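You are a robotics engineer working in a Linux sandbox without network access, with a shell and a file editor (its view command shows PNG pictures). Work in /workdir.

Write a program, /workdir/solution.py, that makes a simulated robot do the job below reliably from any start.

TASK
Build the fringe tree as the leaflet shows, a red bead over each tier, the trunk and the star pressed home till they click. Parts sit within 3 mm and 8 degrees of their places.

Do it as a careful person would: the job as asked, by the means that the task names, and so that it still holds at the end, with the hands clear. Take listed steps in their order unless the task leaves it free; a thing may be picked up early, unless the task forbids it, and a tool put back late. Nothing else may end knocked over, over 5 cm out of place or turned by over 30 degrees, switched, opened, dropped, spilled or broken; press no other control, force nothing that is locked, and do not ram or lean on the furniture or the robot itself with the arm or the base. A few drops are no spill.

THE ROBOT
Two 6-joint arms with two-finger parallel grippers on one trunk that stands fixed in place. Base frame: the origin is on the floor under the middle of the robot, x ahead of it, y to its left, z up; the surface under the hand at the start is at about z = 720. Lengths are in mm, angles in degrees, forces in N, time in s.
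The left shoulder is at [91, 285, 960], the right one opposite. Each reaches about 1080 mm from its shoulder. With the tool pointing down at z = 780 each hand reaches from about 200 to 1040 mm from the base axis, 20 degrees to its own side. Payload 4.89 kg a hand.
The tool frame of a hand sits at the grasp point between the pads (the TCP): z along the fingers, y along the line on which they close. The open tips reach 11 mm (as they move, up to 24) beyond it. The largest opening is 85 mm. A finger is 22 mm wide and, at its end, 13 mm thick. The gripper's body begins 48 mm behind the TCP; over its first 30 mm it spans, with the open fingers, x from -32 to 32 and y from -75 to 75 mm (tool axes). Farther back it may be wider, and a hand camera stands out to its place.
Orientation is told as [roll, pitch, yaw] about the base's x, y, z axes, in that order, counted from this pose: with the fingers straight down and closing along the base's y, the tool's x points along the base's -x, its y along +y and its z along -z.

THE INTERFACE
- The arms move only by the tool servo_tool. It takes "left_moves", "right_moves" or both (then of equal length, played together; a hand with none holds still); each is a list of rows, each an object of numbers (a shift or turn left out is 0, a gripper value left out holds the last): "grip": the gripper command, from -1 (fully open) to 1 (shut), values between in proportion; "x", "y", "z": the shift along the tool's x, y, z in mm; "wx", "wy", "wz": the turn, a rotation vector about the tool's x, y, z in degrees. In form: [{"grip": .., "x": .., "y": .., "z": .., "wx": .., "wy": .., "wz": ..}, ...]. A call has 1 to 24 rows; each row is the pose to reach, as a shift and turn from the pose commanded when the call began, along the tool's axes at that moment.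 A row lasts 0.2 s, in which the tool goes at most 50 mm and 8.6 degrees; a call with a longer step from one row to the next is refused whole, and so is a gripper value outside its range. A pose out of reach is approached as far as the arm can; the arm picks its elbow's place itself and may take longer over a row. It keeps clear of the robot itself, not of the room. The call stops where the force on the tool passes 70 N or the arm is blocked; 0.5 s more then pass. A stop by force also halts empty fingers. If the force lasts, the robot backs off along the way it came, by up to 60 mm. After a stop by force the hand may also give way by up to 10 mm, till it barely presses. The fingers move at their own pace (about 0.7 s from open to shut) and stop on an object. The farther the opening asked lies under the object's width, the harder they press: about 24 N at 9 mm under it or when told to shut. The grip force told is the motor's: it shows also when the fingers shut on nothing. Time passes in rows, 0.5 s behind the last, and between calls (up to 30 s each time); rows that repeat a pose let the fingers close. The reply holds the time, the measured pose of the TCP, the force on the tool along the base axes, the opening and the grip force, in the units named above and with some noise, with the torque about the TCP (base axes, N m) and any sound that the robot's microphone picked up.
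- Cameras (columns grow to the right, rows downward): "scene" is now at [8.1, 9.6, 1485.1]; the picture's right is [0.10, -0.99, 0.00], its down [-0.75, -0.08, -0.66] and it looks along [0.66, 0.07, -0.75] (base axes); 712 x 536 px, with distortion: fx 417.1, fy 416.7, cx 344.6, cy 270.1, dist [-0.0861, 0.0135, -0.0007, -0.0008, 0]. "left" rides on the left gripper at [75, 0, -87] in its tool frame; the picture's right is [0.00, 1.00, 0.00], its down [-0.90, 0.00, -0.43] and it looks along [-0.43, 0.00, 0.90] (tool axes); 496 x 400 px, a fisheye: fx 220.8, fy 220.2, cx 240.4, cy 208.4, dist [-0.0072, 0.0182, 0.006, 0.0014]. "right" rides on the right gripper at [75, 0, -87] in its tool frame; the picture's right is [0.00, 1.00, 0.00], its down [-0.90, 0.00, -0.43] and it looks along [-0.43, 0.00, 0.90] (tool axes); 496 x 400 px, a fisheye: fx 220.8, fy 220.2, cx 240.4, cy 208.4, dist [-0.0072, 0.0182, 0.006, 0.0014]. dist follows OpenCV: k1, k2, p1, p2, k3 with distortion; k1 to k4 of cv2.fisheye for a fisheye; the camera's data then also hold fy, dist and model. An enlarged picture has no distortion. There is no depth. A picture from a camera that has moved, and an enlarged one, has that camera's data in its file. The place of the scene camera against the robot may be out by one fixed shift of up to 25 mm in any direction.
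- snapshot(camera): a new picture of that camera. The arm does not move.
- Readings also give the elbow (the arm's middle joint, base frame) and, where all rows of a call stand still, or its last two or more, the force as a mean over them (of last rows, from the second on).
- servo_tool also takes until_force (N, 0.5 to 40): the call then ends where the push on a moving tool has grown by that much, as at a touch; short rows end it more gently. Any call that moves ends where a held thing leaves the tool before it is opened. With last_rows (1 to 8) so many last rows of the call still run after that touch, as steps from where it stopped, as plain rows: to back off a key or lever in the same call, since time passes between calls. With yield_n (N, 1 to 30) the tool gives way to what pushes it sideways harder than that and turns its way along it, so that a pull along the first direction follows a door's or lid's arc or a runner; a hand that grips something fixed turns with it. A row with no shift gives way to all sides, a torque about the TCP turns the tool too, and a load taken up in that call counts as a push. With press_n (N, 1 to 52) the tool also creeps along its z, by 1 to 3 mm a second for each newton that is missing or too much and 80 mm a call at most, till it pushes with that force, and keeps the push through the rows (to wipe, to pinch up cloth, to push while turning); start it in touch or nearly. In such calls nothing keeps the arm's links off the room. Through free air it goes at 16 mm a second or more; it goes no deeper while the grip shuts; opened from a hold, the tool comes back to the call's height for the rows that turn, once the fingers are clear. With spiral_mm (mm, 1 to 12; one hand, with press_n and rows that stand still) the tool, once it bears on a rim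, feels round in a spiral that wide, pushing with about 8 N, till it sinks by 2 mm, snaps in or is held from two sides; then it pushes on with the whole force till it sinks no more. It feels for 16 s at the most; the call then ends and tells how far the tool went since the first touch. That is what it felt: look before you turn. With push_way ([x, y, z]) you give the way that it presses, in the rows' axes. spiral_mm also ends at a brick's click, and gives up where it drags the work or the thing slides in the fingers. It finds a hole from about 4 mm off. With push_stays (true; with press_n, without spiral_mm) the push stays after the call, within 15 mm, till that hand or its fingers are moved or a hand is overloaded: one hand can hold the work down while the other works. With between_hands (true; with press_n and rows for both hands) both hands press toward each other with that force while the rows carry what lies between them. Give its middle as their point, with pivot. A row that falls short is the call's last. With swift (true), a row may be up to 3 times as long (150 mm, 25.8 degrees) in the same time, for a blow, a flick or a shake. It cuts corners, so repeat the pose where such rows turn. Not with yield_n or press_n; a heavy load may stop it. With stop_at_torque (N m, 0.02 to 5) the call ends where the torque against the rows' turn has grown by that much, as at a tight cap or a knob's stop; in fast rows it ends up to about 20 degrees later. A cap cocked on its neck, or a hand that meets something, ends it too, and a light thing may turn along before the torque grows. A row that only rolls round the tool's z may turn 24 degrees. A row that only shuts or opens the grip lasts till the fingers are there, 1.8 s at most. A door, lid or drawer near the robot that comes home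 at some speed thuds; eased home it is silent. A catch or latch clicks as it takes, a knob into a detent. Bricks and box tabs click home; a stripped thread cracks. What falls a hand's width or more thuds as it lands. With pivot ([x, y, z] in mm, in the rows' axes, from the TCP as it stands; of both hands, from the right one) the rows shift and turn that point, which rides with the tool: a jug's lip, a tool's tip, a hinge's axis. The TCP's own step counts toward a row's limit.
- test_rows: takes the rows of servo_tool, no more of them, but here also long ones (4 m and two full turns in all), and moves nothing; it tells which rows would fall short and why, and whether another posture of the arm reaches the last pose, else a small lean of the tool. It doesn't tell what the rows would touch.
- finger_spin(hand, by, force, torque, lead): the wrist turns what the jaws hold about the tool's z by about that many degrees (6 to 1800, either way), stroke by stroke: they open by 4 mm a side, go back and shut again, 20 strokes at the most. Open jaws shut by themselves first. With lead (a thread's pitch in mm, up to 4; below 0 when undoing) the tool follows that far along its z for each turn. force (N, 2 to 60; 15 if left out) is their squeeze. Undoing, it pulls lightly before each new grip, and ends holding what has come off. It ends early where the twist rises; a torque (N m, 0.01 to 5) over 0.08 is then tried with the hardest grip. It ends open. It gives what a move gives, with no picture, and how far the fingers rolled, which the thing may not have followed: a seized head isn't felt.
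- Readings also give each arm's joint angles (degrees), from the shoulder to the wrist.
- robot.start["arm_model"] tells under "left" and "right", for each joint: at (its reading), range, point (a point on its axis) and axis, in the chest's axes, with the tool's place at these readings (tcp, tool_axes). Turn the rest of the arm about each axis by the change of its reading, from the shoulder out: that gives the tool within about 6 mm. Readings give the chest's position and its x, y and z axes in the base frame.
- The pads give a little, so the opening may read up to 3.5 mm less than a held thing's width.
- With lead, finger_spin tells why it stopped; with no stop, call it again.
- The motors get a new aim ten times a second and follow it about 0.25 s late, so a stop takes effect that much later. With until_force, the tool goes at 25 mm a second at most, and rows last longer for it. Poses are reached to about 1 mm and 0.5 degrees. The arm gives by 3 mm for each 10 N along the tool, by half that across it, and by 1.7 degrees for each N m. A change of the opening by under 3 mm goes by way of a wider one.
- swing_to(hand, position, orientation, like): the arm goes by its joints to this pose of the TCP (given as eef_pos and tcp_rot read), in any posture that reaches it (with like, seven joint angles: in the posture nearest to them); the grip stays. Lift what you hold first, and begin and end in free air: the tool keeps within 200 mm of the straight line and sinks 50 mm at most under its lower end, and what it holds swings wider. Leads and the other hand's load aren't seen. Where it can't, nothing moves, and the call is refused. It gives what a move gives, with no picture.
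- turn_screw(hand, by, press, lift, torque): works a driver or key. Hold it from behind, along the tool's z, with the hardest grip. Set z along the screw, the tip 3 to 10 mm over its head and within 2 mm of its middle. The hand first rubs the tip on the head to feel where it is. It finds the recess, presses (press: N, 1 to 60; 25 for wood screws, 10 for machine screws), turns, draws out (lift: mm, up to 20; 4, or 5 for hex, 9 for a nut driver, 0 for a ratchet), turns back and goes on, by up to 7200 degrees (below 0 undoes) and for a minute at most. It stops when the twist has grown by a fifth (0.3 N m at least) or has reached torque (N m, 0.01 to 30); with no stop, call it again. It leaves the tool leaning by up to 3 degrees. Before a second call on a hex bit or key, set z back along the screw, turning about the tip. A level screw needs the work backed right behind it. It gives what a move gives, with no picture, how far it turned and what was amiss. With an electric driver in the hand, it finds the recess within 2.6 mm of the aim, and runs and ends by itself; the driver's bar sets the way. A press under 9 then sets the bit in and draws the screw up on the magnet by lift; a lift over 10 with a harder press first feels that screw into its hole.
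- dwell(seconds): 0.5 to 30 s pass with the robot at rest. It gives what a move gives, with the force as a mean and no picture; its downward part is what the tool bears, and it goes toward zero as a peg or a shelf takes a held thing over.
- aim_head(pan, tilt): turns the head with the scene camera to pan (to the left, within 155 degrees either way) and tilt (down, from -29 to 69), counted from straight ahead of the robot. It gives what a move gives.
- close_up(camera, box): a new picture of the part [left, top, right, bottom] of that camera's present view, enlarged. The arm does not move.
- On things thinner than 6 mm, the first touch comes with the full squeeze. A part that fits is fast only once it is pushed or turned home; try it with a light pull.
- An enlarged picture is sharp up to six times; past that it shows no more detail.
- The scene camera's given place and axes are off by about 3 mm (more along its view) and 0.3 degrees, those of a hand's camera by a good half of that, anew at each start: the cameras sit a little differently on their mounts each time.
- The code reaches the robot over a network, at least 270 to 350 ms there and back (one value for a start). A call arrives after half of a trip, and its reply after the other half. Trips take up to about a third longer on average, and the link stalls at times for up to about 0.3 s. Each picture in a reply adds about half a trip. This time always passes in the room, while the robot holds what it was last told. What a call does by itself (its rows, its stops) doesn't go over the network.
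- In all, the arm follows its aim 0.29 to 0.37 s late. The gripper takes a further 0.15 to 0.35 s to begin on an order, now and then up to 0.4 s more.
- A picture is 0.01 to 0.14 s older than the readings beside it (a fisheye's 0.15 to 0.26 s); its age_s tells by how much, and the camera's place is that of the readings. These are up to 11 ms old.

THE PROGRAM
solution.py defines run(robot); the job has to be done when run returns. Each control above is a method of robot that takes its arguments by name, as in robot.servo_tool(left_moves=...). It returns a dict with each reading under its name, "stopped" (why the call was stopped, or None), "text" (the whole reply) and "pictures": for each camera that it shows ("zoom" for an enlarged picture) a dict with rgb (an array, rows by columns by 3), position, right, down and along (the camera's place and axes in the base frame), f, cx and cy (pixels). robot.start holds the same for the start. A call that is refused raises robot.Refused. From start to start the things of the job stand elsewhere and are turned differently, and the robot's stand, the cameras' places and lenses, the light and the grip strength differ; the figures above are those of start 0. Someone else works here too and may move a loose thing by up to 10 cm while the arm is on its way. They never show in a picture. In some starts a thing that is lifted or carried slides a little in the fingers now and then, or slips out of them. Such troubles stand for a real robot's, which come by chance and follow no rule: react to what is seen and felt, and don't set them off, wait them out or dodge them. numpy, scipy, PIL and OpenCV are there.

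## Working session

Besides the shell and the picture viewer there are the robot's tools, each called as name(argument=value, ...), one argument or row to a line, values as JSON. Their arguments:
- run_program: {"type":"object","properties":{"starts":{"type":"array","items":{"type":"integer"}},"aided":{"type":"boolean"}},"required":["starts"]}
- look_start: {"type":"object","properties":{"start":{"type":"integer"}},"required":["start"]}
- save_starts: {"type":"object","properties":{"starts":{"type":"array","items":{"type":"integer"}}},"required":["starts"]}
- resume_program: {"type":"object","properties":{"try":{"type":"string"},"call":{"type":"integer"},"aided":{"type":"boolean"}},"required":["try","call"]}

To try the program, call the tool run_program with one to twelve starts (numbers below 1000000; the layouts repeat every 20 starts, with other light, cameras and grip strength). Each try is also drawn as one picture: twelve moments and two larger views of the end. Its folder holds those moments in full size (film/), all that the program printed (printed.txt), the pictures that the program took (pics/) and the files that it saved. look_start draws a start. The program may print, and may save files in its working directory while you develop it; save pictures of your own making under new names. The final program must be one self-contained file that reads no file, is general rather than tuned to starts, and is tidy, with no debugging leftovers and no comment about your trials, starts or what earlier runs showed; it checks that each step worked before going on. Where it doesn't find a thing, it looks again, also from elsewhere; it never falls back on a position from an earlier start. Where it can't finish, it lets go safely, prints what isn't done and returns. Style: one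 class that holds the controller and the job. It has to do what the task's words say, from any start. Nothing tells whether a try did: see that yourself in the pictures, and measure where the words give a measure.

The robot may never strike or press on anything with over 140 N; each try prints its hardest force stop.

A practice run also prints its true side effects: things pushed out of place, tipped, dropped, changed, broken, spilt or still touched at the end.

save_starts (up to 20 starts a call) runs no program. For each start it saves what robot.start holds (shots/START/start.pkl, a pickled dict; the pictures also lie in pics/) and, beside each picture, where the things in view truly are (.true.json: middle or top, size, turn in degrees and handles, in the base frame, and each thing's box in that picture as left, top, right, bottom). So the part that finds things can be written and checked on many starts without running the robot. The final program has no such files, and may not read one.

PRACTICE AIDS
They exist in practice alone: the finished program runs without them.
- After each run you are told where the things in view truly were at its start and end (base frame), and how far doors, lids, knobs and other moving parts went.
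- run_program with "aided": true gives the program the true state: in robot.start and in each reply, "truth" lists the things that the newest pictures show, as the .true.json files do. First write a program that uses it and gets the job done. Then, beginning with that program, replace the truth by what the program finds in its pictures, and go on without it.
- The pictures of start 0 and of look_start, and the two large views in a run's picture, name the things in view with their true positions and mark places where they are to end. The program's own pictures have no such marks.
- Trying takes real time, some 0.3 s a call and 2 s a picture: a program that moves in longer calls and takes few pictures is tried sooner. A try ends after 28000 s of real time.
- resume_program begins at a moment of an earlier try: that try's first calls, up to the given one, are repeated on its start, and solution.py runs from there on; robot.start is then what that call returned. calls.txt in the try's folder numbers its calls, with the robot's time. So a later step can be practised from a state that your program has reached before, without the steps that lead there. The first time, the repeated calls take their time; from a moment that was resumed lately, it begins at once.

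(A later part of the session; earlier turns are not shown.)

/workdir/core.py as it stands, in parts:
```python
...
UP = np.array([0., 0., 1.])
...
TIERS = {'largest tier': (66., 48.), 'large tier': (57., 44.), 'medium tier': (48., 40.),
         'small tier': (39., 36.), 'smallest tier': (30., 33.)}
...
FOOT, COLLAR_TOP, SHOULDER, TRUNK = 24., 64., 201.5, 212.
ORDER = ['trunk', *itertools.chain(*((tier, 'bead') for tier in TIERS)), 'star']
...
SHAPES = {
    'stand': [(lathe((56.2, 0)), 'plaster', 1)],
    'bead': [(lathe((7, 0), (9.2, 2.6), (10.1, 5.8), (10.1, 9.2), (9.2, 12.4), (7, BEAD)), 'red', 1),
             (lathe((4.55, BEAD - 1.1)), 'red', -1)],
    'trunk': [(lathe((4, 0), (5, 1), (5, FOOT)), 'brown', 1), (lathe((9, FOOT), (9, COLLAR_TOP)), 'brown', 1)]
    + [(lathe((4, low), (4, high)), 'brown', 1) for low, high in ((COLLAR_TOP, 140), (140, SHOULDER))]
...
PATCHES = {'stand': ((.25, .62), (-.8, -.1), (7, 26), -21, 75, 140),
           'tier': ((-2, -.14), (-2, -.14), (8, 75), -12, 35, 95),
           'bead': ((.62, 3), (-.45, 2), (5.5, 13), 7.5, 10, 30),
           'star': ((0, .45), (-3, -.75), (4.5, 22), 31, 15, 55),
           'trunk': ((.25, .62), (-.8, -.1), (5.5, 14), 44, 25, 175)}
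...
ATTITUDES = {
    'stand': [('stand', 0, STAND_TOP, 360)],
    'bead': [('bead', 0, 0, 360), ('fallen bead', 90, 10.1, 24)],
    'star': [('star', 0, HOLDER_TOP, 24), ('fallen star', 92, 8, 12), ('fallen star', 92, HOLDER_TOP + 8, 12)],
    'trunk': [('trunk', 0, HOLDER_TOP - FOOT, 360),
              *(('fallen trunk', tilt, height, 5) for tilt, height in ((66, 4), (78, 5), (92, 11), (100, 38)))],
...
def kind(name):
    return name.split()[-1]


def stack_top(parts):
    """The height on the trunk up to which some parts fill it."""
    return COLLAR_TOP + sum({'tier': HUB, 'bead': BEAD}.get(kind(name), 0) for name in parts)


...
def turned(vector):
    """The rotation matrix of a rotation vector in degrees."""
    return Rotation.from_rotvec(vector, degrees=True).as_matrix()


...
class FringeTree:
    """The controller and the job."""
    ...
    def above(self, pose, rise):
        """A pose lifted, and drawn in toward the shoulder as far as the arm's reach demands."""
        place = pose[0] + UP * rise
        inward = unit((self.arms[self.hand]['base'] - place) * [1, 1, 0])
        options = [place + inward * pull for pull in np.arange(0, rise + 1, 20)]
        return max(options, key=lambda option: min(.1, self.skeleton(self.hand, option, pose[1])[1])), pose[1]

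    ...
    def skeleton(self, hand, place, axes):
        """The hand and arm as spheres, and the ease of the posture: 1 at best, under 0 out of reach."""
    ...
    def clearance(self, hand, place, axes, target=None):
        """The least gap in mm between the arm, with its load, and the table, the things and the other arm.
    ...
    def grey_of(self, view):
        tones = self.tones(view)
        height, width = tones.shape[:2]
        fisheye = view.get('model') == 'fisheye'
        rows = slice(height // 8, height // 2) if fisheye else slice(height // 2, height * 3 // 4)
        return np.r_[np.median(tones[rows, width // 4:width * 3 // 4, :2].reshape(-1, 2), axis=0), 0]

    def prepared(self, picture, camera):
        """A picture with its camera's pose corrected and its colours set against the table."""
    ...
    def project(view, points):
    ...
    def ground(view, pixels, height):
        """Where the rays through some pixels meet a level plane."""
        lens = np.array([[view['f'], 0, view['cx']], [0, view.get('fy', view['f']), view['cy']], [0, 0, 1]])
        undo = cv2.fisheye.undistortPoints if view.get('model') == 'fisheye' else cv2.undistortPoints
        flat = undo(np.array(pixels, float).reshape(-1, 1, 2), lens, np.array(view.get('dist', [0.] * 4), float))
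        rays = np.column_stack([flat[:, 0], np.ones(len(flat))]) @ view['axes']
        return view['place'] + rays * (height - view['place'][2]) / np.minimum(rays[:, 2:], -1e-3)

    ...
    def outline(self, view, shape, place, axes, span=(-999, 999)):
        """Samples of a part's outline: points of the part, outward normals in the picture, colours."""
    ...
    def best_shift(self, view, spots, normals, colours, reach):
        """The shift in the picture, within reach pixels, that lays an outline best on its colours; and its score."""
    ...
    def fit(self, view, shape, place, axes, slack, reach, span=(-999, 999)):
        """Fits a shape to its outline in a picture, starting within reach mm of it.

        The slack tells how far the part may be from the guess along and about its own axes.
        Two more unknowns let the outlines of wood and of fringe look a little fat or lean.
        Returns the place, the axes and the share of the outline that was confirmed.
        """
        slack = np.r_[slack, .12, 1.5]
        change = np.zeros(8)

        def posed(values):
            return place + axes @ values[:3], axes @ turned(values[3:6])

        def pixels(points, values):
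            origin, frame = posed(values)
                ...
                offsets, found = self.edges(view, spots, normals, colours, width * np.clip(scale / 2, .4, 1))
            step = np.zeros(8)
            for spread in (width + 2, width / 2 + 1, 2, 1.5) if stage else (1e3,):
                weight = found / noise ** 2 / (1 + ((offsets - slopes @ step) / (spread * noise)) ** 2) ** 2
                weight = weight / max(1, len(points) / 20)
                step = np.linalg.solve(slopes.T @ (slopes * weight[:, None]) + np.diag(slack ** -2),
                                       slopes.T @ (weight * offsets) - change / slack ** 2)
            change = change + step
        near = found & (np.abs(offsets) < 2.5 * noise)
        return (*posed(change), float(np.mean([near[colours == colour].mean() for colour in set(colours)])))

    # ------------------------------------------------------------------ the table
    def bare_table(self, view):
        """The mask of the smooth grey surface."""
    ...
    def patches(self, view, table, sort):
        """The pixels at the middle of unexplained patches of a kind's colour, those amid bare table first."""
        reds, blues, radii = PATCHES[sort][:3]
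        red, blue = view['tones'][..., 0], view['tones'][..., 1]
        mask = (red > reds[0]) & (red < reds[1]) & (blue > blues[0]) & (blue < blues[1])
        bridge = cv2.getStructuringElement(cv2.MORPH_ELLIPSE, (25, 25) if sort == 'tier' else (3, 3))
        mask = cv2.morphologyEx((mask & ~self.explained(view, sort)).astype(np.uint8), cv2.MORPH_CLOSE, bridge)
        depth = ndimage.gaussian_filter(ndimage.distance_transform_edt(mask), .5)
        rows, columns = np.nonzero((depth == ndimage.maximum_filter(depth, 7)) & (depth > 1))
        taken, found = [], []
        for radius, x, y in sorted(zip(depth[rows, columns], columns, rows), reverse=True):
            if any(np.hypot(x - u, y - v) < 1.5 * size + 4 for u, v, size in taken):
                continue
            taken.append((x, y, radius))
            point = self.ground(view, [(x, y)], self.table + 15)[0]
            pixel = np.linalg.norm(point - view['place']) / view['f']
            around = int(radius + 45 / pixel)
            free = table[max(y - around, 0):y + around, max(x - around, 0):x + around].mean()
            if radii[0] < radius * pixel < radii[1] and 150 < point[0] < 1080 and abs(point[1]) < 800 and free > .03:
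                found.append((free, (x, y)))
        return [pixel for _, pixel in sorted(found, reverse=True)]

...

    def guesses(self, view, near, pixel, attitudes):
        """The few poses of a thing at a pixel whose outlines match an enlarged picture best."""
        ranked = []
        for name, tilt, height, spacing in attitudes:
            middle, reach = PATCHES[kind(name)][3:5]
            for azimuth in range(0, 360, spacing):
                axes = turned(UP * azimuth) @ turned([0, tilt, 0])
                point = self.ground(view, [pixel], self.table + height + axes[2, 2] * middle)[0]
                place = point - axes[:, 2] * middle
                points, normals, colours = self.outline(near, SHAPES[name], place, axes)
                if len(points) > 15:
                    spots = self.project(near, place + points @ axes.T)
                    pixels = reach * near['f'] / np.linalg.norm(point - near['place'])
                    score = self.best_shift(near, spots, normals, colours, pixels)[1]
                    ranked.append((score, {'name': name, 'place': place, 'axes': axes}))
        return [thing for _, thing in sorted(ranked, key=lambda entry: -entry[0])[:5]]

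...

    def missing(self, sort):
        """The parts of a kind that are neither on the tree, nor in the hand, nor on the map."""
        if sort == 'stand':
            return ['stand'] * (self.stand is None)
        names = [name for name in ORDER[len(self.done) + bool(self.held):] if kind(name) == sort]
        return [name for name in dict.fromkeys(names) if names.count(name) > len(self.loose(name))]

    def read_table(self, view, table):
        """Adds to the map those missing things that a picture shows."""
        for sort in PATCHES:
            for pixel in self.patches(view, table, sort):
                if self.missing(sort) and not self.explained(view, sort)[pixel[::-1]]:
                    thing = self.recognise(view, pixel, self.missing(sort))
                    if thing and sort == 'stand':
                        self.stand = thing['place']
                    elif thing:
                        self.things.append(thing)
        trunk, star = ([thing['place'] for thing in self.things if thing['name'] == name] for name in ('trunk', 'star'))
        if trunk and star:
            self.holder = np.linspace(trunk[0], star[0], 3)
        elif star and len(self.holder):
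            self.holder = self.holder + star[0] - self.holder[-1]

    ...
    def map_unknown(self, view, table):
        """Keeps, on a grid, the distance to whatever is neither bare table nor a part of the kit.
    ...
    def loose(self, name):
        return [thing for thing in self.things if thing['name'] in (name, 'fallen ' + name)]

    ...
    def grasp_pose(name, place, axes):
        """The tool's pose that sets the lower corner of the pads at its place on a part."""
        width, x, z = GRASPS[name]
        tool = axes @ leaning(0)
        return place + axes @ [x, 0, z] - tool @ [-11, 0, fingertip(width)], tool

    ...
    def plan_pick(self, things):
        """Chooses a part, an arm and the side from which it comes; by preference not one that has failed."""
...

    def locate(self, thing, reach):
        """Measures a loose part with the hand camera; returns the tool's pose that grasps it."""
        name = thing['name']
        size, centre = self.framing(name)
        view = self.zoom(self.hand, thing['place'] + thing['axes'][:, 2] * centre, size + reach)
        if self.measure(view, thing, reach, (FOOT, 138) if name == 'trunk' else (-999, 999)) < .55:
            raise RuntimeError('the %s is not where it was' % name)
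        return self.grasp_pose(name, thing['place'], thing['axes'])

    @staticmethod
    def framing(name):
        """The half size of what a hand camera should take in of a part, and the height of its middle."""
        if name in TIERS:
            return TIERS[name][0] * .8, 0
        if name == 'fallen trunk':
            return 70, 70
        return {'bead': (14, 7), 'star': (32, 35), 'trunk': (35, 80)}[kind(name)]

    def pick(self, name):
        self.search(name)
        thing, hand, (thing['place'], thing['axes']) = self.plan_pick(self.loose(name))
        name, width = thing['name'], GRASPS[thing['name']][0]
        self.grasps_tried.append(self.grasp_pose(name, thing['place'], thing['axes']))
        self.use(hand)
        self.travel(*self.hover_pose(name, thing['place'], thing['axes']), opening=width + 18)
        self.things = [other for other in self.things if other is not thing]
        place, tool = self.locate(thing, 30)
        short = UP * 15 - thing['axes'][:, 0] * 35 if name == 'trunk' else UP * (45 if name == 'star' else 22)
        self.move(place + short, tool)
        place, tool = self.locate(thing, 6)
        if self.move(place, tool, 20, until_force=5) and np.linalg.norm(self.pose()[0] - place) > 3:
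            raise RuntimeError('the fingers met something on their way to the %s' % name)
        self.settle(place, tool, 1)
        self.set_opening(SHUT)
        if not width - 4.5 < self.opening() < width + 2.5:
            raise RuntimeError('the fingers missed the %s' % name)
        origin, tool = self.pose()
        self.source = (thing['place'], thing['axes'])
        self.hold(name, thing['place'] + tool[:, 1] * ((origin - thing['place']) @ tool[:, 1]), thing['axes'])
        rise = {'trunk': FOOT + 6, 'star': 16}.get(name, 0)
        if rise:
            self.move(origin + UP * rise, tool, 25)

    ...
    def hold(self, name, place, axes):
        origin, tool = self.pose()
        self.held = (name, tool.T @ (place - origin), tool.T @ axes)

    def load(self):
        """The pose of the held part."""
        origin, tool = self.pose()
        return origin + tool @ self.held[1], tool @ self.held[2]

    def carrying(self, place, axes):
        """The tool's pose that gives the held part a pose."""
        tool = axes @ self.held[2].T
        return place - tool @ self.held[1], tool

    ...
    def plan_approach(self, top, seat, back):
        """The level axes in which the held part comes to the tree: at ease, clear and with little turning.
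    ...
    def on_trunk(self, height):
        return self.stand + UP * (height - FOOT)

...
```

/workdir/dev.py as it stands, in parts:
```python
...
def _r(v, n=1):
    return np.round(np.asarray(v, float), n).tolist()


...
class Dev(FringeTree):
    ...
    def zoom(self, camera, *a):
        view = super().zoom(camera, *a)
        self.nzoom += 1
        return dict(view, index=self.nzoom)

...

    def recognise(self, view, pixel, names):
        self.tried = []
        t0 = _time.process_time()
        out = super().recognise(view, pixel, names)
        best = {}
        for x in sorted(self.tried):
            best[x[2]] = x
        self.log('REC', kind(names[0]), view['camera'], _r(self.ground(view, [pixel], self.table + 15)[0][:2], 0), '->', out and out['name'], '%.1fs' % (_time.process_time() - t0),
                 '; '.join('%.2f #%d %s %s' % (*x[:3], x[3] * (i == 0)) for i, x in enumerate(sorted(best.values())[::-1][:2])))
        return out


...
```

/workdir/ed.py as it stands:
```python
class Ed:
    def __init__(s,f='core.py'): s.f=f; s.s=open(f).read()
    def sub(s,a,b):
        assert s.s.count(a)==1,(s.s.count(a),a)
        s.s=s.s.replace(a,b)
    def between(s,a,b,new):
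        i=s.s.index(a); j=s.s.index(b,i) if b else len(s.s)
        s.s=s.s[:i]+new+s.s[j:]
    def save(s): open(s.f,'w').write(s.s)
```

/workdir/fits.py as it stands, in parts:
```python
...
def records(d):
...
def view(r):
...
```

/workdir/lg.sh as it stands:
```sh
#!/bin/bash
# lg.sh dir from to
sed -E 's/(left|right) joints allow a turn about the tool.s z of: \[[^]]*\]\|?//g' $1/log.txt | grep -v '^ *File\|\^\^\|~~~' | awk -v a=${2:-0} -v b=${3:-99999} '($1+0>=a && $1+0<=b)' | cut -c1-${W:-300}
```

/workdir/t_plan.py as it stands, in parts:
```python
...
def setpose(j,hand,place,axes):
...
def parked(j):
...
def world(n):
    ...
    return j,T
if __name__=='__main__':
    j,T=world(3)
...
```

View /tmp/a.png

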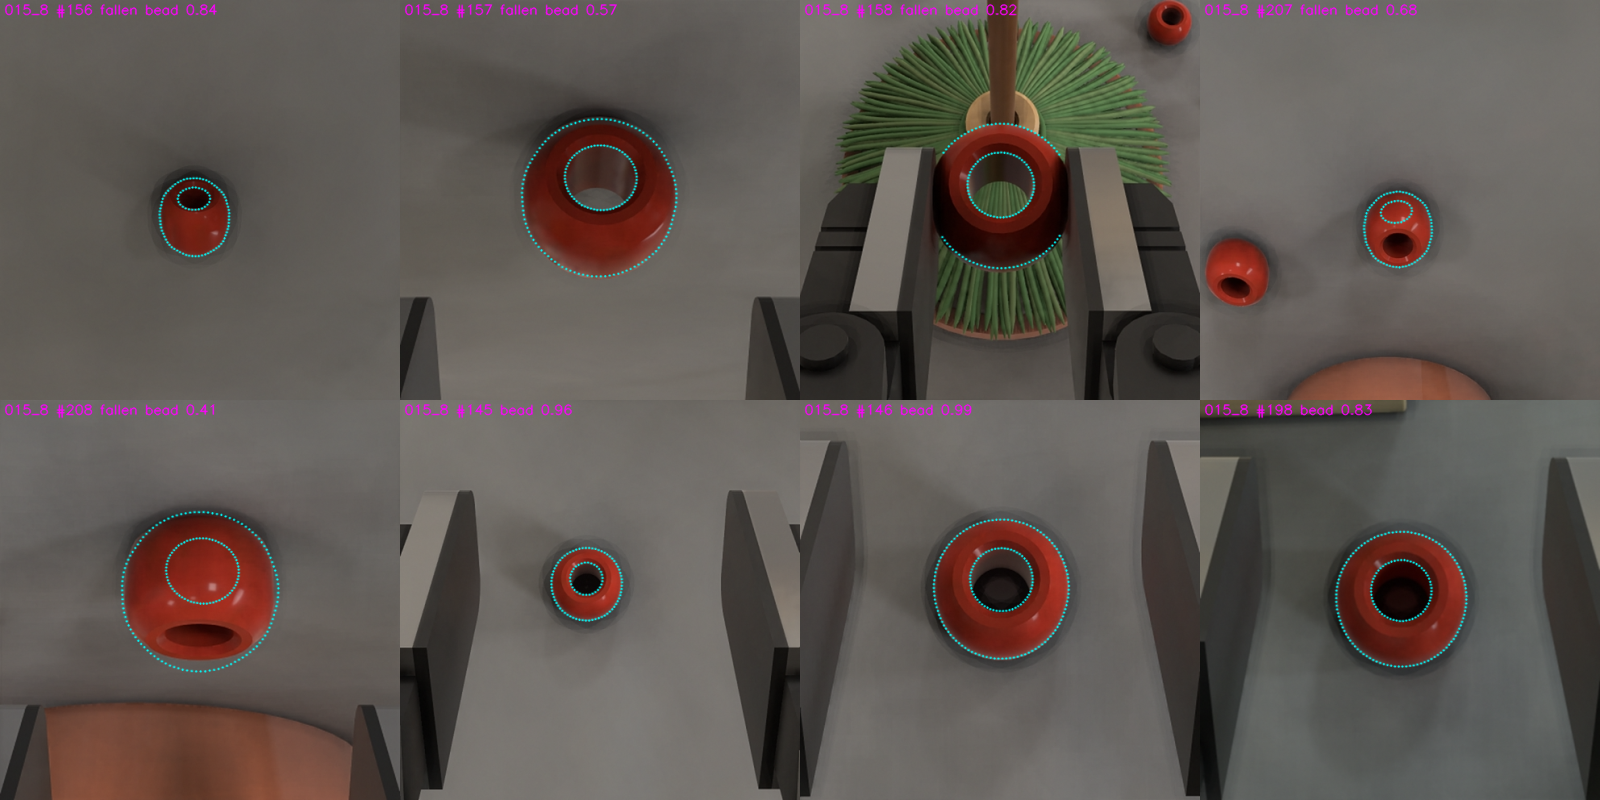

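```bash
cd /workdir && grep -h "REC" runs/015_*/log.txt | grep -v "REC bead" | awk '{$1="";$2=""};1' | sed -E 's/ERR \[[^]]*\]//; s/#[0-9]+ //g; s/scene //; s/ tier//g' | awk '{$1=$1};1' | sort | uniq | cut -c1-110 | awk '!s[$2 $3 $4 $6]++' | head -120
```

```text
REC [291.0, -107.0] -> medium 1.0s 0.92 medium tilt 0/0; 0.55 small
REC [293.0, -126.0] -> medium 1.1s 0.94 medium tilt 0/0; 0.55 small
REC [293.0, 303.0] -> small 0.8s 0.98 small tilt 0/0; 0.50 largest
REC [299.0, 298.0] -> small 0.7s 0.98 small tilt 0/0; 0.50 largest
REC [310.0, 34.0] -> medium 0.7s 0.93 medium tilt 0/0; 0.48 largest
REC [320.0, 22.0] -> medium 0.7s 0.97 medium tilt 0/0; 0.49 large
REC [341.0, 400.0] -> large 0.3s 0.93 large tilt 0/0
REC [348.0, -232.0] -> smallest 1.0s 0.88 smallest tilt 0/0; 0.49 medium
REC [352.0, 394.0] -> large 0.3s 0.95 large tilt 0/0
REC [359.0, -252.0] -> smallest 1.1s 0.94 smallest tilt 0/0; 0.50 medium
REC [364.0, 382.0] -> None 1.6s 0.54 largest tilt 8/0
REC [370.0, 369.0] -> large 0.4s 0.89 large tilt 0/0
REC [421.0, -326.0] -> smallest 0.9s 0.98 smallest tilt 0/0; 0.50 largest
REC [426.0, -327.0] -> smallest 1.2s 0.97 smallest tilt 0/0; 0.50 largest
REC [448.0, -105.0] -> medium 1.1s 0.97 medium tilt 0/0; 0.56 small
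REC [452.0, -106.0] -> medium 1.0s 0.95 medium tilt 0/0; 0.57 small
REC [462.0, -380.0] -> smallest 0.9s 0.98 smallest tilt 0/0; 0.50 small
REC [468.0, -372.0] -> smallest 0.9s 0.95 smallest tilt 0/0; 0.48 small
REC [473.0, -338.0] -> medium 0.7s 0.93 medium tilt 0/0; 0.78 small
REC [483.0, -147.0] -> medium 1.1s 0.97 medium tilt 0/0; 0.85 small
REC [485.0, -336.0] -> medium 0.7s 0.96 medium tilt 0/0; 0.71 small
REC [489.0, -143.0] -> medium 0.8s 0.97 medium tilt 0/0; 0.95 small
REC [527.0, 298.0] -> small 0.8s 0.97 small tilt 0/0; 0.50 largest
REC [538.0, -148.0] -> medium 0.7s 0.97 medium tilt 0/0
REC [542.0, 290.0] -> small 0.8s 0.97 small tilt 0/0; 0.55 medium
REC [564.0, -85.0] -> large 0.5s 0.91 large tilt 0/0; 0.82 largest
REC [568.0, -82.0] -> medium 1.0s 0.99 medium tilt 0/0; 0.86 small
REC [571.0, -104.0] -> largest 0.5s 0.92 largest tilt 0/0; 0.87 large
REC [575.0, -85.0] -> small 1.0s 0.96 small tilt 0/0; 0.94 medium
REC [585.0, 164.0] -> large 0.6s 0.96 large tilt 0/0; 0.60 largest
REC [588.0, 159.0] -> large 0.4s 0.95 large tilt 0/0; 0.50 largest
REC [594.0, 232.0] -> large 0.3s 0.96 large tilt 0/0
REC [594.0, 235.0] -> large 0.5s 0.95 large tilt 0/0; 0.65 largest
REC [597.0, -420.0] -> smallest 0.9s 0.92 smallest tilt 0/0; 0.49 small
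REC [601.0, 224.0] -> large 0.6s 0.95 large tilt 0/0; 0.60 largest
REC [606.0, 362.0] -> small 0.6s 0.98 small tilt 0/0; 0.50 largest
REC [611.0, -419.0] -> smallest 0.9s 0.95 smallest tilt 0/0; 0.52 small
REC [614.0, 350.0] -> small 0.7s 0.98 small tilt 0/0; 0.50 large
REC [655.0, -177.0] -> largest 0.4s 0.96 largest tilt 0/0
REC [662.0, 153.0] -> large 0.8s 0.94 large tilt 0/0; 0.90 medium
REC [677.0, 164.0] -> large 0.8s 0.96 large tilt 0/0; 0.80 medium
REC [695.0, -228.0] -> largest 0.6s 0.96 largest tilt 0/0; 0.86 large
REC [696.0, 398.0] -> small 0.6s 0.99 small tilt 0/0; 0.50 large
REC [698.0, -220.0] -> large 0.6s 0.95 largest tilt 0/0; 0.95 large
REC [701.0, 378.0] -> medium 2.9s 0.59 medium tilt 4/0; 0.56 large
REC [710.0, 321.0] -> small 0.4s 0.99 small tilt 0/0; 0.50 largest
REC [711.0, -97.0] -> largest 0.3s 0.95 largest tilt 0/0
REC [712.0, -99.0] -> largest 0.3s 0.89 largest tilt 0/0
REC [726.0, -120.0] -> largest 0.3s 0.88 largest tilt 0/0
REC [726.0, 338.0] -> small 0.4s 0.99 small tilt 0/0; 0.50 largest
REC [734.0, -133.0] -> largest 0.3s 0.94 largest tilt 0/0
REC [743.0, 177.0] -> large 0.3s 0.94 large tilt 0/0
REC [748.0, 181.0] -> large 0.3s 0.95 large tilt 0/0
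REC [750.0, -41.0] -> largest 0.4s 0.97 largest tilt 0/0; 0.93 large
REC [750.0, 177.0] -> largest 1.4s 0.61 largest tilt 4/0
REC [764.0, -57.0] -> largest 0.5s 0.97 largest tilt 0/0; 0.88 large
REC [778.0, -370.0] -> smallest 0.6s 0.98 smallest tilt 0/0; 0.58 small
REC [781.0, -367.0] -> smallest 0.6s 0.98 smallest tilt 0/0; 0.50 large
REC [811.0, -81.0] -> small 0.4s 0.99 small tilt 0/0; 0.50 large
REC [813.0, -87.0] -> small 0.4s 0.98 small tilt 0/0; 0.49 largest
REC [824.0, 212.0] -> None 1.4s 0.20 largest tilt 0/0
REC [842.0, -85.0] -> largest 1.4s 0.96 largest tilt 1/0
REC [846.0, -62.0] -> largest 0.4s 0.95 largest tilt 0/0
REC [863.0, -109.0] -> smallest 0.9s 0.96 smallest tilt 0/0; 0.57 small
REC [874.0, -128.0] -> smallest 0.9s 0.98 smallest tilt 0/0; 0.57 small
REC stand [262.0, -156.0] -> None 0.2s 0.03 stand tilt 0/0
REC stand [351.0, 61.0] -> stand 0.4s 0.95 stand tilt 0/0
REC stand [472.0, 34.0] -> stand 0.3s 0.88 stand tilt 0/0
REC stand [503.0, -63.0] -> stand 0.3s 0.93 stand tilt 0/0
REC stand [546.0, 112.0] -> stand 0.2s 0.91 stand tilt 0/0
REC stand [562.0, 89.0] -> stand 0.2s 0.65 stand tilt 0/0
REC stand [625.0, -57.0] -> stand 0.3s 0.90 stand tilt 0/0
REC stand [650.0, -235.0] -> None 0.3s 0.14 stand tilt 0/0
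REC stand [709.0, -273.0] -> None 0.2s 0.09 stand tilt 0/0
REC stand [828.0, -395.0] -> None 0.3s 0.09 stand tilt 0/0
REC star [573.0, -245.0] -> star 0.6s 0.88 star tilt 0/0
REC star [576.0, -335.0] -> star 0.6s 0.95 star tilt 0/0
REC star [578.0, -333.0] -> star 0.6s 0.94 star tilt 0/0
REC star [580.0, -266.0] -> star 0.6s 0.96 star tilt 0/0
REC star [639.0, -238.0] -> star 0.5s 0.95 star tilt 0/0
REC star [639.0, -255.0] -> star 0.5s 0.99 star tilt 0/0
REC star [645.0, -254.0] -> star 0.5s 0.90 star tilt 0/0
REC star [655.0, -255.0] -> star 0.5s 1.00 star tilt 0/0
REC star [659.0, -332.0] -> star 0.5s 0.91 star tilt 0/0
REC star [674.0, -329.0] -> star 0.5s 0.95 star tilt 0/0
REC star [747.0, -365.0] -> None 1.2s 0.33 star tilt 0/16; 0.22 fallen star
REC star [752.0, -366.0] -> None 1.2s 0.36 star tilt 0/16; 0.25 fallen star
REC star [752.0, -369.0] -> None 1.2s 0.36 star tilt 0/16; 0.26 fallen star
REC star [756.0, -386.0] -> star 0.4s 0.95 star tilt 0/0
REC star [758.0, -379.0] -> star 0.4s 0.92 star tilt 0/0
REC trunk [213.0, -39.0] -> None 7.7s 0.60 fallen trunk tilt 91/0; 0.03 trunk
REC trunk [214.0, 210.0] -> fallen trunk 7.9s 0.63 fallen trunk tilt 101/85; 0.06 trunk
REC trunk [219.0, 231.0] -> None 8.4s 0.60 fallen trunk tilt 73/85; 0.06 trunk
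REC trunk [220.0, -27.0] -> None 7.9s 0.60 fallen trunk tilt 81/0; 0.01 trunk
REC trunk [222.0, -15.0] -> None 9.1s 0.59 fallen trunk tilt 86/85; 0.03 trunk
REC trunk [222.0, -33.0] -> None 8.6s 0.59 fallen trunk tilt 92/85; 0.00 trunk
REC trunk [222.0, -33.0] -> fallen trunk 8.2s 0.62 fallen trunk tilt 79/0; 0.03 trunk
REC trunk [548.0, -177.0] -> fallen trunk 8.2s 0.92 fallen trunk tilt 91/92; 0.03 trunk
REC trunk [632.0, -116.0] -> fallen trunk 8.3s 0.75 fallen trunk tilt 108/92; 0.04 trunk
REC trunk [637.0, -289.0] -> trunk 0.2s 0.95 trunk tilt 0/0
REC trunk [642.0, -289.0] -> trunk 0.1s 0.97 trunk tilt 0/0
REC trunk [650.0, -235.0] -> trunk 0.2s 0.95 trunk tilt 0/0
REC trunk [659.0, -256.0] -> trunk 0.2s 0.97 trunk tilt 0/0
REC trunk [677.0, -190.0] -> fallen trunk 7.6s 0.97 fallen trunk tilt 89/92; 0.05 trunk
REC trunk [681.0, -182.0] -> fallen trunk 8.2s 0.98 fallen trunk tilt 89/92; 0.04 trunk
REC trunk [693.0, -130.0] -> fallen trunk 8.1s 0.95 fallen trunk tilt 94/92; 0.04 trunk
REC trunk [695.0, -269.0] -> trunk 0.1s 0.94 trunk tilt 0/0
REC trunk [705.0, -275.0] -> trunk 0.2s 0.90 trunk tilt 0/0
REC trunk [709.0, -273.0] -> trunk 0.2s 0.92 trunk tilt 0/0
REC trunk [717.0, -287.0] -> trunk 0.2s 0.92 trunk tilt 0/0
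REC trunk [723.0, -292.0] -> trunk 0.2s 0.97 trunk tilt 0/0
REC trunk [738.0, -288.0] -> trunk 0.2s 0.94 trunk tilt 0/0
REC trunk [812.0, -319.0] -> trunk 0.2s 0.97 trunk tilt 0/0
REC trunk [827.0, -403.0] -> trunk 0.2s 0.95 trunk tilt 0/0
REC trunk [828.0, -395.0] -> trunk 0.2s 0.95 trunk tilt 0/0
REC trunk [839.0, 52.0] -> fallen trunk 7.8s 0.89 fallen trunk tilt 93/92; 0.06 trunk
```

```bash
cd /workdir && cat > /tmp/t.py <<'E'
import sys; sys.path.insert(0,'/workdir')
import re,core
src=open('/workdir/core.py').read().replace("        near = found & (np","        self.fat=change[7]\n        near = found & (np")
exec(src,core.__dict__)
from fits import *
J=core.FringeTree.__new__(core.FringeTree)
NM=lambda t:t['name'].replace(' fringe','')
rows=[]
for d in sorted(glob.glob('runs/015_*')):
    for r in records(d):
        if r['name'] in TIERS and r['caller'] in('recognise','locate','inspect') and r['out'][2]>.6:
            p,ax,sh=J.fit(view(r),SHAPES[r['name']],*r['args'])
            right=r['err'] is not None and np.linalg.norm(r['err'][:2])<35
            rows.append((r['caller'],right,r['call']>60,round(sh,2),round(J.fat,1),d[-2:],r['n'],r['name']))
import collections
G=collections.defaultdict(list)
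for x in rows: G[x[:3]].append(x[3:5])
for k,v in sorted(G.items()): print(k,len(v),' '.join('%.2f/%.1f'%x for x in sorted(v,key=lambda x:x[1])))
E
python /tmp/t.py
```

```text
('inspect', np.True_, True) 6 0.86/-1.1 0.79/-1.1 0.86/-1.0 0.82/-0.9 0.69/-0.4 0.66/-0.3
('locate', np.True_, True) 20 0.99/-1.3 0.98/-1.2 0.98/-1.2 0.95/-1.2 0.96/-1.1 0.96/-1.1 0.97/-1.1 0.97/-1.1 0.98/-1.0 1.00/-1.0 0.93/-0.9 1.00/-0.9 1.00/-0.9 0.98/-0.9 0.96/-0.8 0.93/-0.8 0.98/-0.8 1.00/-0.8 0.96/-0.7 0.96/-0.6
('recognise', np.False_, False) 21 0.65/-3.9 0.65/-3.5 0.63/-3.4 0.64/-3.4 0.60/-3.3 0.60/-3.3 0.61/-0.1 0.71/3.5 0.93/3.8 0.91/3.9 0.88/3.9 0.90/3.9 0.80/3.9 0.86/4.0 0.87/4.1 0.78/4.1 0.95/4.4 0.96/4.6 0.86/4.8 0.85/4.9 0.95/5.0
('recognise', np.True_, False) 62 0.92/-2.3 0.79/-2.3 0.95/-2.2 0.85/-2.2 0.93/-2.1 0.93/-2.0 0.94/-2.0 0.82/-2.0 0.96/-1.9 0.93/-1.9 0.97/-1.9 0.88/-1.8 0.95/-1.8 0.95/-1.8 0.94/-1.8 0.95/-1.7 0.98/-1.7 0.95/-1.7 0.98/-1.6 0.82/-1.6 0.97/-1.6 0.92/-1.6 0.88/-1.6 0.98/-1.6 0.94/-1.5 0.92/-1.5 0.97/-1.5 0.97/-1.5 0.89/-1.5 0.99/-1.4 0.94/-1.4 0.96/-1.4 0.98/-1.3 0.95/-1.3 0.97/-1.3 0.96/-1.3 0.96/-1.3 0.94/-1.3 0.94/-1.2 0.97/-1.2 0.98/-1.2 0.95/-1.2 0.98/-1.2 0.96/-1.2 0.89/-1.1 0.98/-1.1 0.98/-1.1 0.95/-1.1 0.99/-1.1 0.98/-1.0 0.97/-1.0 0.97/-1.0 0.97/-1.0 0.96/-1.0 0.94/-1.0 0.95/-1.0 0.95/-0.9 0.95/-0.9 0.98/-0.8 0.99/-0.7 0.99/-0.7 0.99/-0.6
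('recognise', np.True_, True) 4 0.94/-1.3 0.96/-1.2 0.96/-1.2 0.97/-1.1
```

```bash
cd /workdir && python - <<'E'
from ed import Ed
e=Ed()
e.sub('''        Returns the place, the axes and the share of the outline that was confirmed.
''','''        Returns the place, the axes and the share of the outline that was confirmed,
        less a penalty for a fringe that is too wide or too narrow.
''')
e.sub('''        return (*posed(change), float(np.mean([near[colours == colour].mean() for colour in set(colours)])))
''','''        share = np.mean([near[colours == colour].mean() for colour in set(colours)])
        return (*posed(change), float(share - .1 * max(change[7], -2.6 - change[7], 0)))
''')
e.sub('''        taken, found = [], []
''','''        top = cv2.convexHull(np.argwhere(table)[:, ::-1].astype(np.int32))
        taken, found = [], []
''')
e.sub('''            if any(np.hypot(x - u, y - v) < 1.5 * size + 4 for u, v, size in taken):
                continue
''','''            if (any(np.hypot(x - u, y - v) < 1.5 * size + 4 for u, v, size in taken)
                    or top is None or cv2.pointPolygonTest(top, (float(x), float(y)), False) < 0):
                continue
''')
e.between('''    def guesses(self, view, near''','''    def missing(self''','''    def guesses(self, view, point, attitudes):
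        """The few poses of a thing in line with a point whose outlines match an enlarged picture best."""
        pixel, ranked = self.project(view, point[None]), []
        for name, tilt, height, spacing in attitudes:
            middle, reach = PATCHES[kind(name)][3:5]
            for azimuth in range(0, 360, spacing):
                axes = turned(UP * azimuth) @ turned([0, tilt, 0])
                place = self.ground(view, pixel, self.table + height + axes[2, 2] * middle)[0] - axes[:, 2] * middle
                points, normals, colours = self.outline(view, SHAPES[name], place, axes)
                if len(points) > 15:
                    spots = self.project(view, place + points @ axes.T)
                    pixels = reach * view['f'] / np.linalg.norm(point - view['place'])
                    score = self.best_shift(view, spots, normals, colours, pixels)[1]
                    ranked.append((score, {'name': name, 'place': place, 'axes': axes}))
        return [thing for _, thing in sorted(ranked, key=lambda entry: -entry[0])[:5]]

    def recognise(self, view, point, names):
        """Which of some things, all of one kind, is at a point and how it rests there; None if it is none of them.

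        The scene camera is too far off to show which way a bead lies.
        """
        best, wanted, sort = None, .55, kind(names[0])
        for upright in (True, False):
            attitudes = [way for name in names for way in ATTITUDES[name] if (way[1] == 0) == upright]
            for thing in self.guesses(view, point, attitudes):
                span = (FOOT if thing['name'] == 'trunk' else -999, 999)
                share = self.measure(view, thing, PATCHES[sort][4], span) - .08 * (not upright)
                if share > wanted:
                    best, wanted = thing, share
            if wanted > .85 or (sort, view['camera']) == ('bead', 'scene'):
                break
        return best

''')
e.sub('''                    thing = self.recognise(view, pixel, self.missing(sort))
''','''                    point = self.ground(view, [pixel], self.table + 25)[0]
                    near = self.zoom(view['camera'], point, PATCHES[sort][5])
                    thing = self.recognise(near, point, self.missing(sort))
''')
e.sub('''        view = self.zoom(self.hand, thing['place'] + thing['axes'][:, 2] * centre, size + reach)
        if self.measure(view, thing, reach, (FOOT, 138) if name == 'trunk' else (-999, 999)) < .55:
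            raise RuntimeError('the %s is not where it was' % name)
''','''        view = self.zoom(self.hand, thing['place'] + thing['axes'][:, 2] * centre, size + reach)
        share = self.measure(view, thing, reach, (FOOT, 138) if name == 'trunk' else (-999, 999))
        if kind(name) == 'bead' and first and share < .85:
            seen = self.recognise(view, thing['place'] + thing['axes'][:, 2] * centre, ['bead'])
            if seen and abs(seen['axes'][:, 2] @ thing['axes'][:, 2]) < .85:
                self.things.append(seen)
                raise RuntimeError('the bead does not lie as it seemed to')
        if share < (.55 if first else .42):
            raise RuntimeError('the %s is not where it was' % name)
''')
e.sub('''    def locate(self, thing, reach):
        """Measures a loose part with the hand camera; returns the tool's pose that grasps it."""
        name = thing['name']
''','''    def locate(self, thing, first):
        """Measures a loose part with the hand camera; returns the tool's pose that grasps it."""
        name, reach = thing['name'], 30 if first else 6
''')
e.sub("self.locate(thing, 30)","self.locate(thing, first=True)")
e.sub("self.locate(thing, 6)","self.locate(thing, first=False)")
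e.save()
e=Ed('dev.py')
e.sub("def recognise(self, view, pixel, names):","def recognise(self, view, point, names):")
e.sub("super().recognise(view, pixel, names)","super().recognise(view, point, names)")
e.sub("_r(self.ground(view, [pixel], self.table + 15)[0][:2], 0)","_r(point[:2], 0)")
e.save()
E
cat > /tmp/t.py <<'E'
import sys; sys.path.insert(0,'/workdir')
from fits import *
class K(FringeTree):
    def __init__(s): pass
    def measure(s,v,t,*a):
        sh=super().measure(v,t,*a); s.best[t['name']]=max(s.best.get(t['name'],0),round(sh,2)); return sh
for d in sorted(glob.glob('runs/015_*')):
    for r in records(d):
        if kind(r['name'])=='bead' and r['caller']=='locate' and r['out'][2]>.3:
            j=K(); j.table=r['table']; j.best={}; v=view(r); p,ax,sh=r['out']
            pt=p+ax[:,2]*7
            o=j.recognise(v,pt,['bead'])
            g=j.guesses(v,pt,ATTITUDES['bead'][1:]); [j.measure(v,t,10) for t in g]
            print(d[-2:],r['n'],r['args'][3],r['name'],'true',r['truth']['tilt'],'->',o and o['name'],j.best)
E
python /tmp/t.py | awk '$3==30'
```

```text
t3 133 30 bead true 0 -> bead {'bead': 0.93, 'fallen bead': 0.69}
t3 154 30 bead true 0 -> bead {'bead': 0.87, 'fallen bead': 0.73}
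t3 200 30 bead true 0 -> bead {'bead': 0.91, 'fallen bead': 0.73}
t3 246 30 fallen bead true 0 -> bead {'bead': 0.79, 'fallen bead': 0.86}
t3 267 30 fallen bead true 0 -> fallen bead {'bead': 0.78, 'fallen bead': 0.89}
t3 288 30 bead true 0 -> bead {'bead': 0.85, 'fallen bead': 0.69}
t3 309 30 bead true 0 -> bead {'bead': 0.98, 'fallen bead': 0.69}
t8 139 30 bead true 0 -> bead {'bead': 0.93, 'fallen bead': 0.7}
t8 145 30 bead true 0 -> bead {'bead': 0.96, 'fallen bead': 0.68}
t8 156 30 fallen bead true 90 -> fallen bead {'bead': 0.71, 'fallen bead': 1.0}
t8 173 30 fallen bead true 0 -> bead {'bead': 0.87, 'fallen bead': 0.9}
t8 185 30 fallen bead true 0 -> fallen bead {'bead': 0.75, 'fallen bead': 0.96}
t8 197 30 bead true 0 -> bead {'bead': 0.93, 'fallen bead': 0.67}
t8 207 30 fallen bead true 0 -> bead {'bead': 0.86, 'fallen bead': 0.94}
t8 218 30 fallen bead true 0 -> fallen bead {'bead': 0.8, 'fallen bead': 0.96}
t8 229 30 fallen bead true 0 -> bead {'bead': 0.86, 'fallen bead': 0.96}
t8 240 30 fallen bead true 0 -> fallen bead {'bead': 0.76, 'fallen bead': 0.96}
t8 251 30 fallen bead true 0 -> fallen bead {'bead': 0.84, 'fallen bead': 0.93}
t8 262 30 fallen bead true 0 -> fallen bead {'bead': 0.74, 'fallen bead': 0.9}
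t8 273 30 fallen bead true 0 -> fallen bead {'bead': 0.81, 'fallen bead': 0.94}
```

```bash
cd /workdir && python - <<'E'
from ed import Ed
e=Ed()
e.sub('''    'bead': [('bead', 0, 0, 360), ('fallen bead', 90, 10.1, 24)],
''','''    'bead': [('bead', 0, 0, 360)],
    'fallen bead': [('fallen bead', 90, 10.1, 24)],
''')
e.sub('''if it is none of them.

        The scene camera is too far off to show which way a bead lies.
        """
''','''if it is none of them."""
''')
e.sub("if wanted > .85 or (sort, view['camera']) == ('bead', 'scene'):","if wanted > .85:")
e.between('''        """Measures a loose part with the hand camera; returns''','''        if share < (.55 if first''','''        """Measures a loose part with the hand camera; returns the tool's pose that grasps it.

        Whether a bead stands or lies shows only in the first look, which is from straight above.
        """
        name, reach = thing['name'], 30 if first else 6
        size, centre = self.framing(name)
        view = self.zoom(self.hand, thing['place'] + thing['axes'][:, 2] * centre, size + reach)
        share = self.measure(view, thing, reach, (FOOT, 138) if name == 'trunk' else (-999, 999))
        if name == 'bead' and first and share < .85:
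            seen = self.recognise(view, thing['place'] + UP * centre, ['bead', 'fallen bead'])
            if seen and seen['name'] != name:
                self.things.append(seen)
                raise RuntimeError('the bead lies on its side')
''')
e.save()
E
cat core.py dev.py > solution.py; python -c "import ast;ast.parse(open('/workdir/solution.py').read())"
cat > t_mc.py <<'E'
from t_plan import *
import random,collections
def scene(n):
    j,T=world(n)
    c=sorted(glob.glob(f'runs/01[345]_start{n}/pics/*_scene.png'))
    pic=load(c[2][:-4]) if len(c)>2 else j.lenses['scene']
    j.grey['scene']=j.grey_of(pic); v=j.prepared(pic,'scene'); j.map_unknown(v,j.bare_table(v)); return j,len(c)>2
if __name__=='__main__':
  for n in range(20):
    j,ok=scene(n); out=[]
    for name in ORDER:
        try:
            th,hand,pose=j.plan_pick(j.loose(name)); j.hand=hand
            pl,tool=j.grasp_pose(name,*pose); gap=j.clearance(hand,pl,tool,th)
            setpose(j,hand,pl,tool); j.things=[t for t in j.things if t is not th]; j.hold(name,*pose)
            if name=='trunk': ax=j.plan_approach(j.stand+UP*25,j.on_trunk(0),60); seat=j.on_trunk(0)
            elif name=='star': ax=j.plan_approach(j.on_trunk(TRUNK+18),j.on_trunk(SHOULDER),85); seat=j.on_trunk(SHOULDER)
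            else: seat=j.on_trunk(stack_top(j.done)); ax=j.plan_approach(j.on_trunk(TRUNK+40),seat,90)
            P=j.carrying(seat,ax)
            out.append('%s%d/%d(%.1f)'%(hand[0],min(gap,99),min(99,j.clearance(hand,*P,target=True)),j.skeleton(hand,*P)[1]))
        except RuntimeError as e: out.append('FAIL '+str(e))
        j.held=None; j.done.append(name); parked(j)
    print(n,ok,' '.join(out).replace('(1.0)',''))
E
time python t_mc.py
```

```text
0 False r23/65 r71/6 l33/11 l30/13 l32/14 r38/13 l33/14 l47/13 l33/14 r56/15 l33/19 r31/44
1 True r28/65 r49/6 l33/11 l37/13 l27/14 l63/13 l33/14 l57/13 l33/14 r29/15 l33/19 r31/44
2 False r24/65 r70/6 l33/11 r32/13 r31/14 r54/13 r33/14 l48/13 l33/14 r56/15 l33/19 r31/44
3 True r33/65 r20/6 l28/11 l34/13 l33/14 r63/13 l33/14 r37/13 l25/14 r56/15 l29/19 r31/44
4 False r28/65 r46/6 r33/11 l38/13 l29/14 r23/13 l33/14 l45/13 l33/14 l35/15 r10/19 r31/44
5 True r27/65 r34/6 l33/11 l28/13 l33/14 r56/13 l33/14 l48/13 l29/14 r56/15 l33/19 r31/44
6 True r39/65 r45/6 l33/11 l36/13 l33/14 r63/13 l33/14 l49/13 l33/14 r7/15 l33/19 r31/44
7 True r27/65 r68/6 l32/11 l57/13 l33/14 r42/13 l33/14 l49/13 l33/14 r56/15 l29/19 r31/44
8 True r33/65 r71/6 l33/11 l50/13 l33/14 r30/13 r33/14 l41/13 l33/14 r56/15 r33/19 r31/44
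9 True r39/65 r47/6 r29/11 l33/13 l30/14 r28/13 l27/14 l59/13 l33/14 r56/15 l33/19 r31/44
10 True r39/65 r64/6 r30/11 r39/13 r28/14 r57/13 r33/14 l30/13 r27/14 r28/15 r30/19 r31/44
11 True r24/65 r35/6 r33/11 l25/13 r33/14 r63/13 l30/14 l50/13 l33/14 r56/15 l29/19 r31/44
12 True r27/65 r34/6 l33/11 l67/13 r32/14 r63/13 l32/14 l47/13 l32/14 r39/15 FAIL no arm can get at the bead r31/44
13 True r28/65 r62/6 l33/11 l53/13 l33/14 r43/13 r33/14 l46/13 l33/14 r24/15 l33/19 r31/44
14 True r33/65 r42/6 r33/11 l33/13 l29/14 r63/13 r33/14 l47/13 l33/14 r56/15 l33/19 r31/44
15 True r38/65 r61/6 l33/11 l48/13 l33/14 r42/13 r27/14 l57/13 l31/14 r44/15 l33/19 r31/44
16 True r39/65 r68/6 r33/11 l43/13 l33/14 r45/13 l33/14 l46/13 l33/14 r56/15 r14/19 r31/44
17 True r33/65 r65/6 l33/11 l43/13 r31/14 r62/13 r33/14 l56/13 l33/14 r56/15 l21/19 r31/44
18 True r28/65 r71/6 l28/11 l38/13 l33/14 r42/13 r32/14 l42/13 l33/14 r56/15 r16/19 r31/44
19 True r28/65 r59/6 l33/11 l30/13 r26/14 r63/13 l33/14 l31/13 l23/14 r32/15 l33/19 r31/44
real	3m30.015s
user	3m29.259s
sys	0m4.300s
```

```bash
cd /workdir && W=200 ./lg.sh runs/015_start8 55 118 | grep -E "FIT|REC trunk|!!|->|held" | grep -v "find_tree\|side_view" | awk '{$1=$1};1'; python fits.py 015_8:$(grep -h "locate fallen trunk" runs/015_start8/log.txt | awk '{print $4}' | paste -sd,)
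```

```text
56 90.9 FIT 102 locate trunk [679.6, -262.0, 726.2] moved [-0.0, -0.5, -0.0] turn [0.0, -0.0, -0.0] share 0.77 ERR [-0.0, -0.4, 0.2] tilt 0/0
59 98.8 held [-62.7, 0.0, 67.0] tilt 0.3
60 103.0 !! mount trunk RuntimeError('DROP')
62 107.9 -> False load None
64 107.9 REC trunk scene [693.0, -130.0] -> fallen trunk 8.1s 0.95 #108 fallen trunk ERR [4.0, -3.2, -5.9] tilt 94/92; 0.04 #104 trunk
64 107.9 -> fallen trunk [686.2, -183.5, 729.5] right az 75
66 123.2 FIT 110 locate fallen trunk [685.2, -179.8, 732.0] moved [-2.8, 1.9, 3.2] turn [-2.5, 16.7, 0.0] share 0.65 ERR [-3.0, -4.8, -33.4] tilt 111/92
68 126.1 FIT 111 locate fallen trunk [683.9, -182.2, 735.2] moved [-2.0, 0.8, -3.6] turn [-1.3, 1.7, 0.0] share 0.17 ERR [4.0, 35.1, -33.1] tilt 112/92
68 126.1 !! mount trunk RuntimeError('the fallen trunk is not where it was')
71 134.0 -> False load None
73 134.0 REC trunk scene [681.0, -182.0] -> fallen trunk 8.2s 0.98 #117 fallen trunk ERR [-5.0, -1.5, 4.1] tilt 89/92; 0.04 #113 trunk
73 134.0 -> fallen trunk [675.8, -227.1, 730.7] right az 81
75 148.6 FIT 119 locate fallen trunk [667.7, -264.3, 729.7] moved [0.5, 2.0, -38.1] turn [2.9, 4.7, 0.0] share 0.70 ERR [-7.9, -40.0, -5.5] tilt 94/92
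77 151.4 FIT 120 locate fallen trunk [672.3, -239.9, 727.8] moved [0.2, 0.6, 24.9] turn [-0.0, -3.4, -0.0] share 0.65 ERR [-3.3, -15.3, -1.2] tilt 91/92
81 159.4 !! mount trunk RuntimeError('the fingers missed the fallen trunk')
84 166.7 -> False load None
86 166.7 REC trunk scene [677.0, -190.0] -> fallen trunk 7.6s 0.97 #126 fallen trunk ERR [-4.4, -1.6, 3.6] tilt 89/92; 0.05 #122 trunk
86 166.7 -> fallen trunk [675.9, -227.1, 728.8] right az 80
88 180.3 FIT 128 locate fallen trunk [677.5, -213.9, 734.7] moved [-5.6, 0.7, 13.4] turn [2.7, 6.2, -0.0] share 0.87 ERR [2.0, 10.2, -2.1] tilt 95/92
90 182.9 FIT 129 locate fallen trunk [675.3, -220.5, 733.6] moved [1.8, 0.7, -6.8] turn [-0.0, -2.8, 0.0] share 0.72 ERR [-0.2, 3.9, 2.0] tilt 92/92
93 188.8 held [-57.1, 0.0, 72.1] tilt 92.5
95 194.2 FIT 130 plant_trunk stand [595.8, 72.4, 766.2] moved [-0.2, -0.4, -0.0] turn [-0.0, -0.0, 0.0] share 0.84 ERR [-1.2, 0.4, 0.2] tilt 0/0
97 196.8 FIT 132 inspect fallen trunk [595.3, 76.1, 783.7] moved [2.6, 0.1, -2.7] turn [0.0, -0.8, -0.0] share 0.99 ERR [-0.0, -0.7, 1.7] tilt 1/1
97 196.8 held [-57.5, -0.1, 75.8] tilt 1.0
99 201.6 -> 0.2 load [595.2, 72.1, 760.4]
100 205.1 -> 3.07 load [597.0, 72.1, 743.2]
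106 216.8 -> largest tier [863.1, -71.1, 756.2] right az 80
108 223.0 FIT 134 locate largest tier [861.8, -69.4, 756.2] moved [1.4, 1.6, -0.0] turn [0.0, 0.0, 0.0] share 1.00 ERR [-1.2, -0.4, 0.2] tilt 0/0
110 225.6 FIT 135 locate largest tier [862.4, -69.4, 756.2] moved [0.1, -0.6, 0.0] turn [-0.0, 0.0, 0.0] share 0.98 ERR [-0.6, -0.4, 0.2] tilt 0/0
112 230.8 held [-14.1, -0.0, 25.9] tilt 0.1
114 235.7 FIT 136 inspect largest tier [575.2, -34.4, 1006.6] moved [-0.0, 0.2, 0.6] turn [0.0, 1.2, -0.0] share 0.82 ERR [-0.8, -0.7, 0.6] tilt 1/0
114 235.7 held [-13.6, -0.2, 25.5] tilt 1.2
115 235.7 FIT 137 find_tip trunk [596.2, 72.7, 742.2] moved [0.4, 0.3, -0.0] turn [0.0, 0.0, 0.0] share 0.91 ERR [-0.8, 0.7, 0.2] tilt 0/0
```

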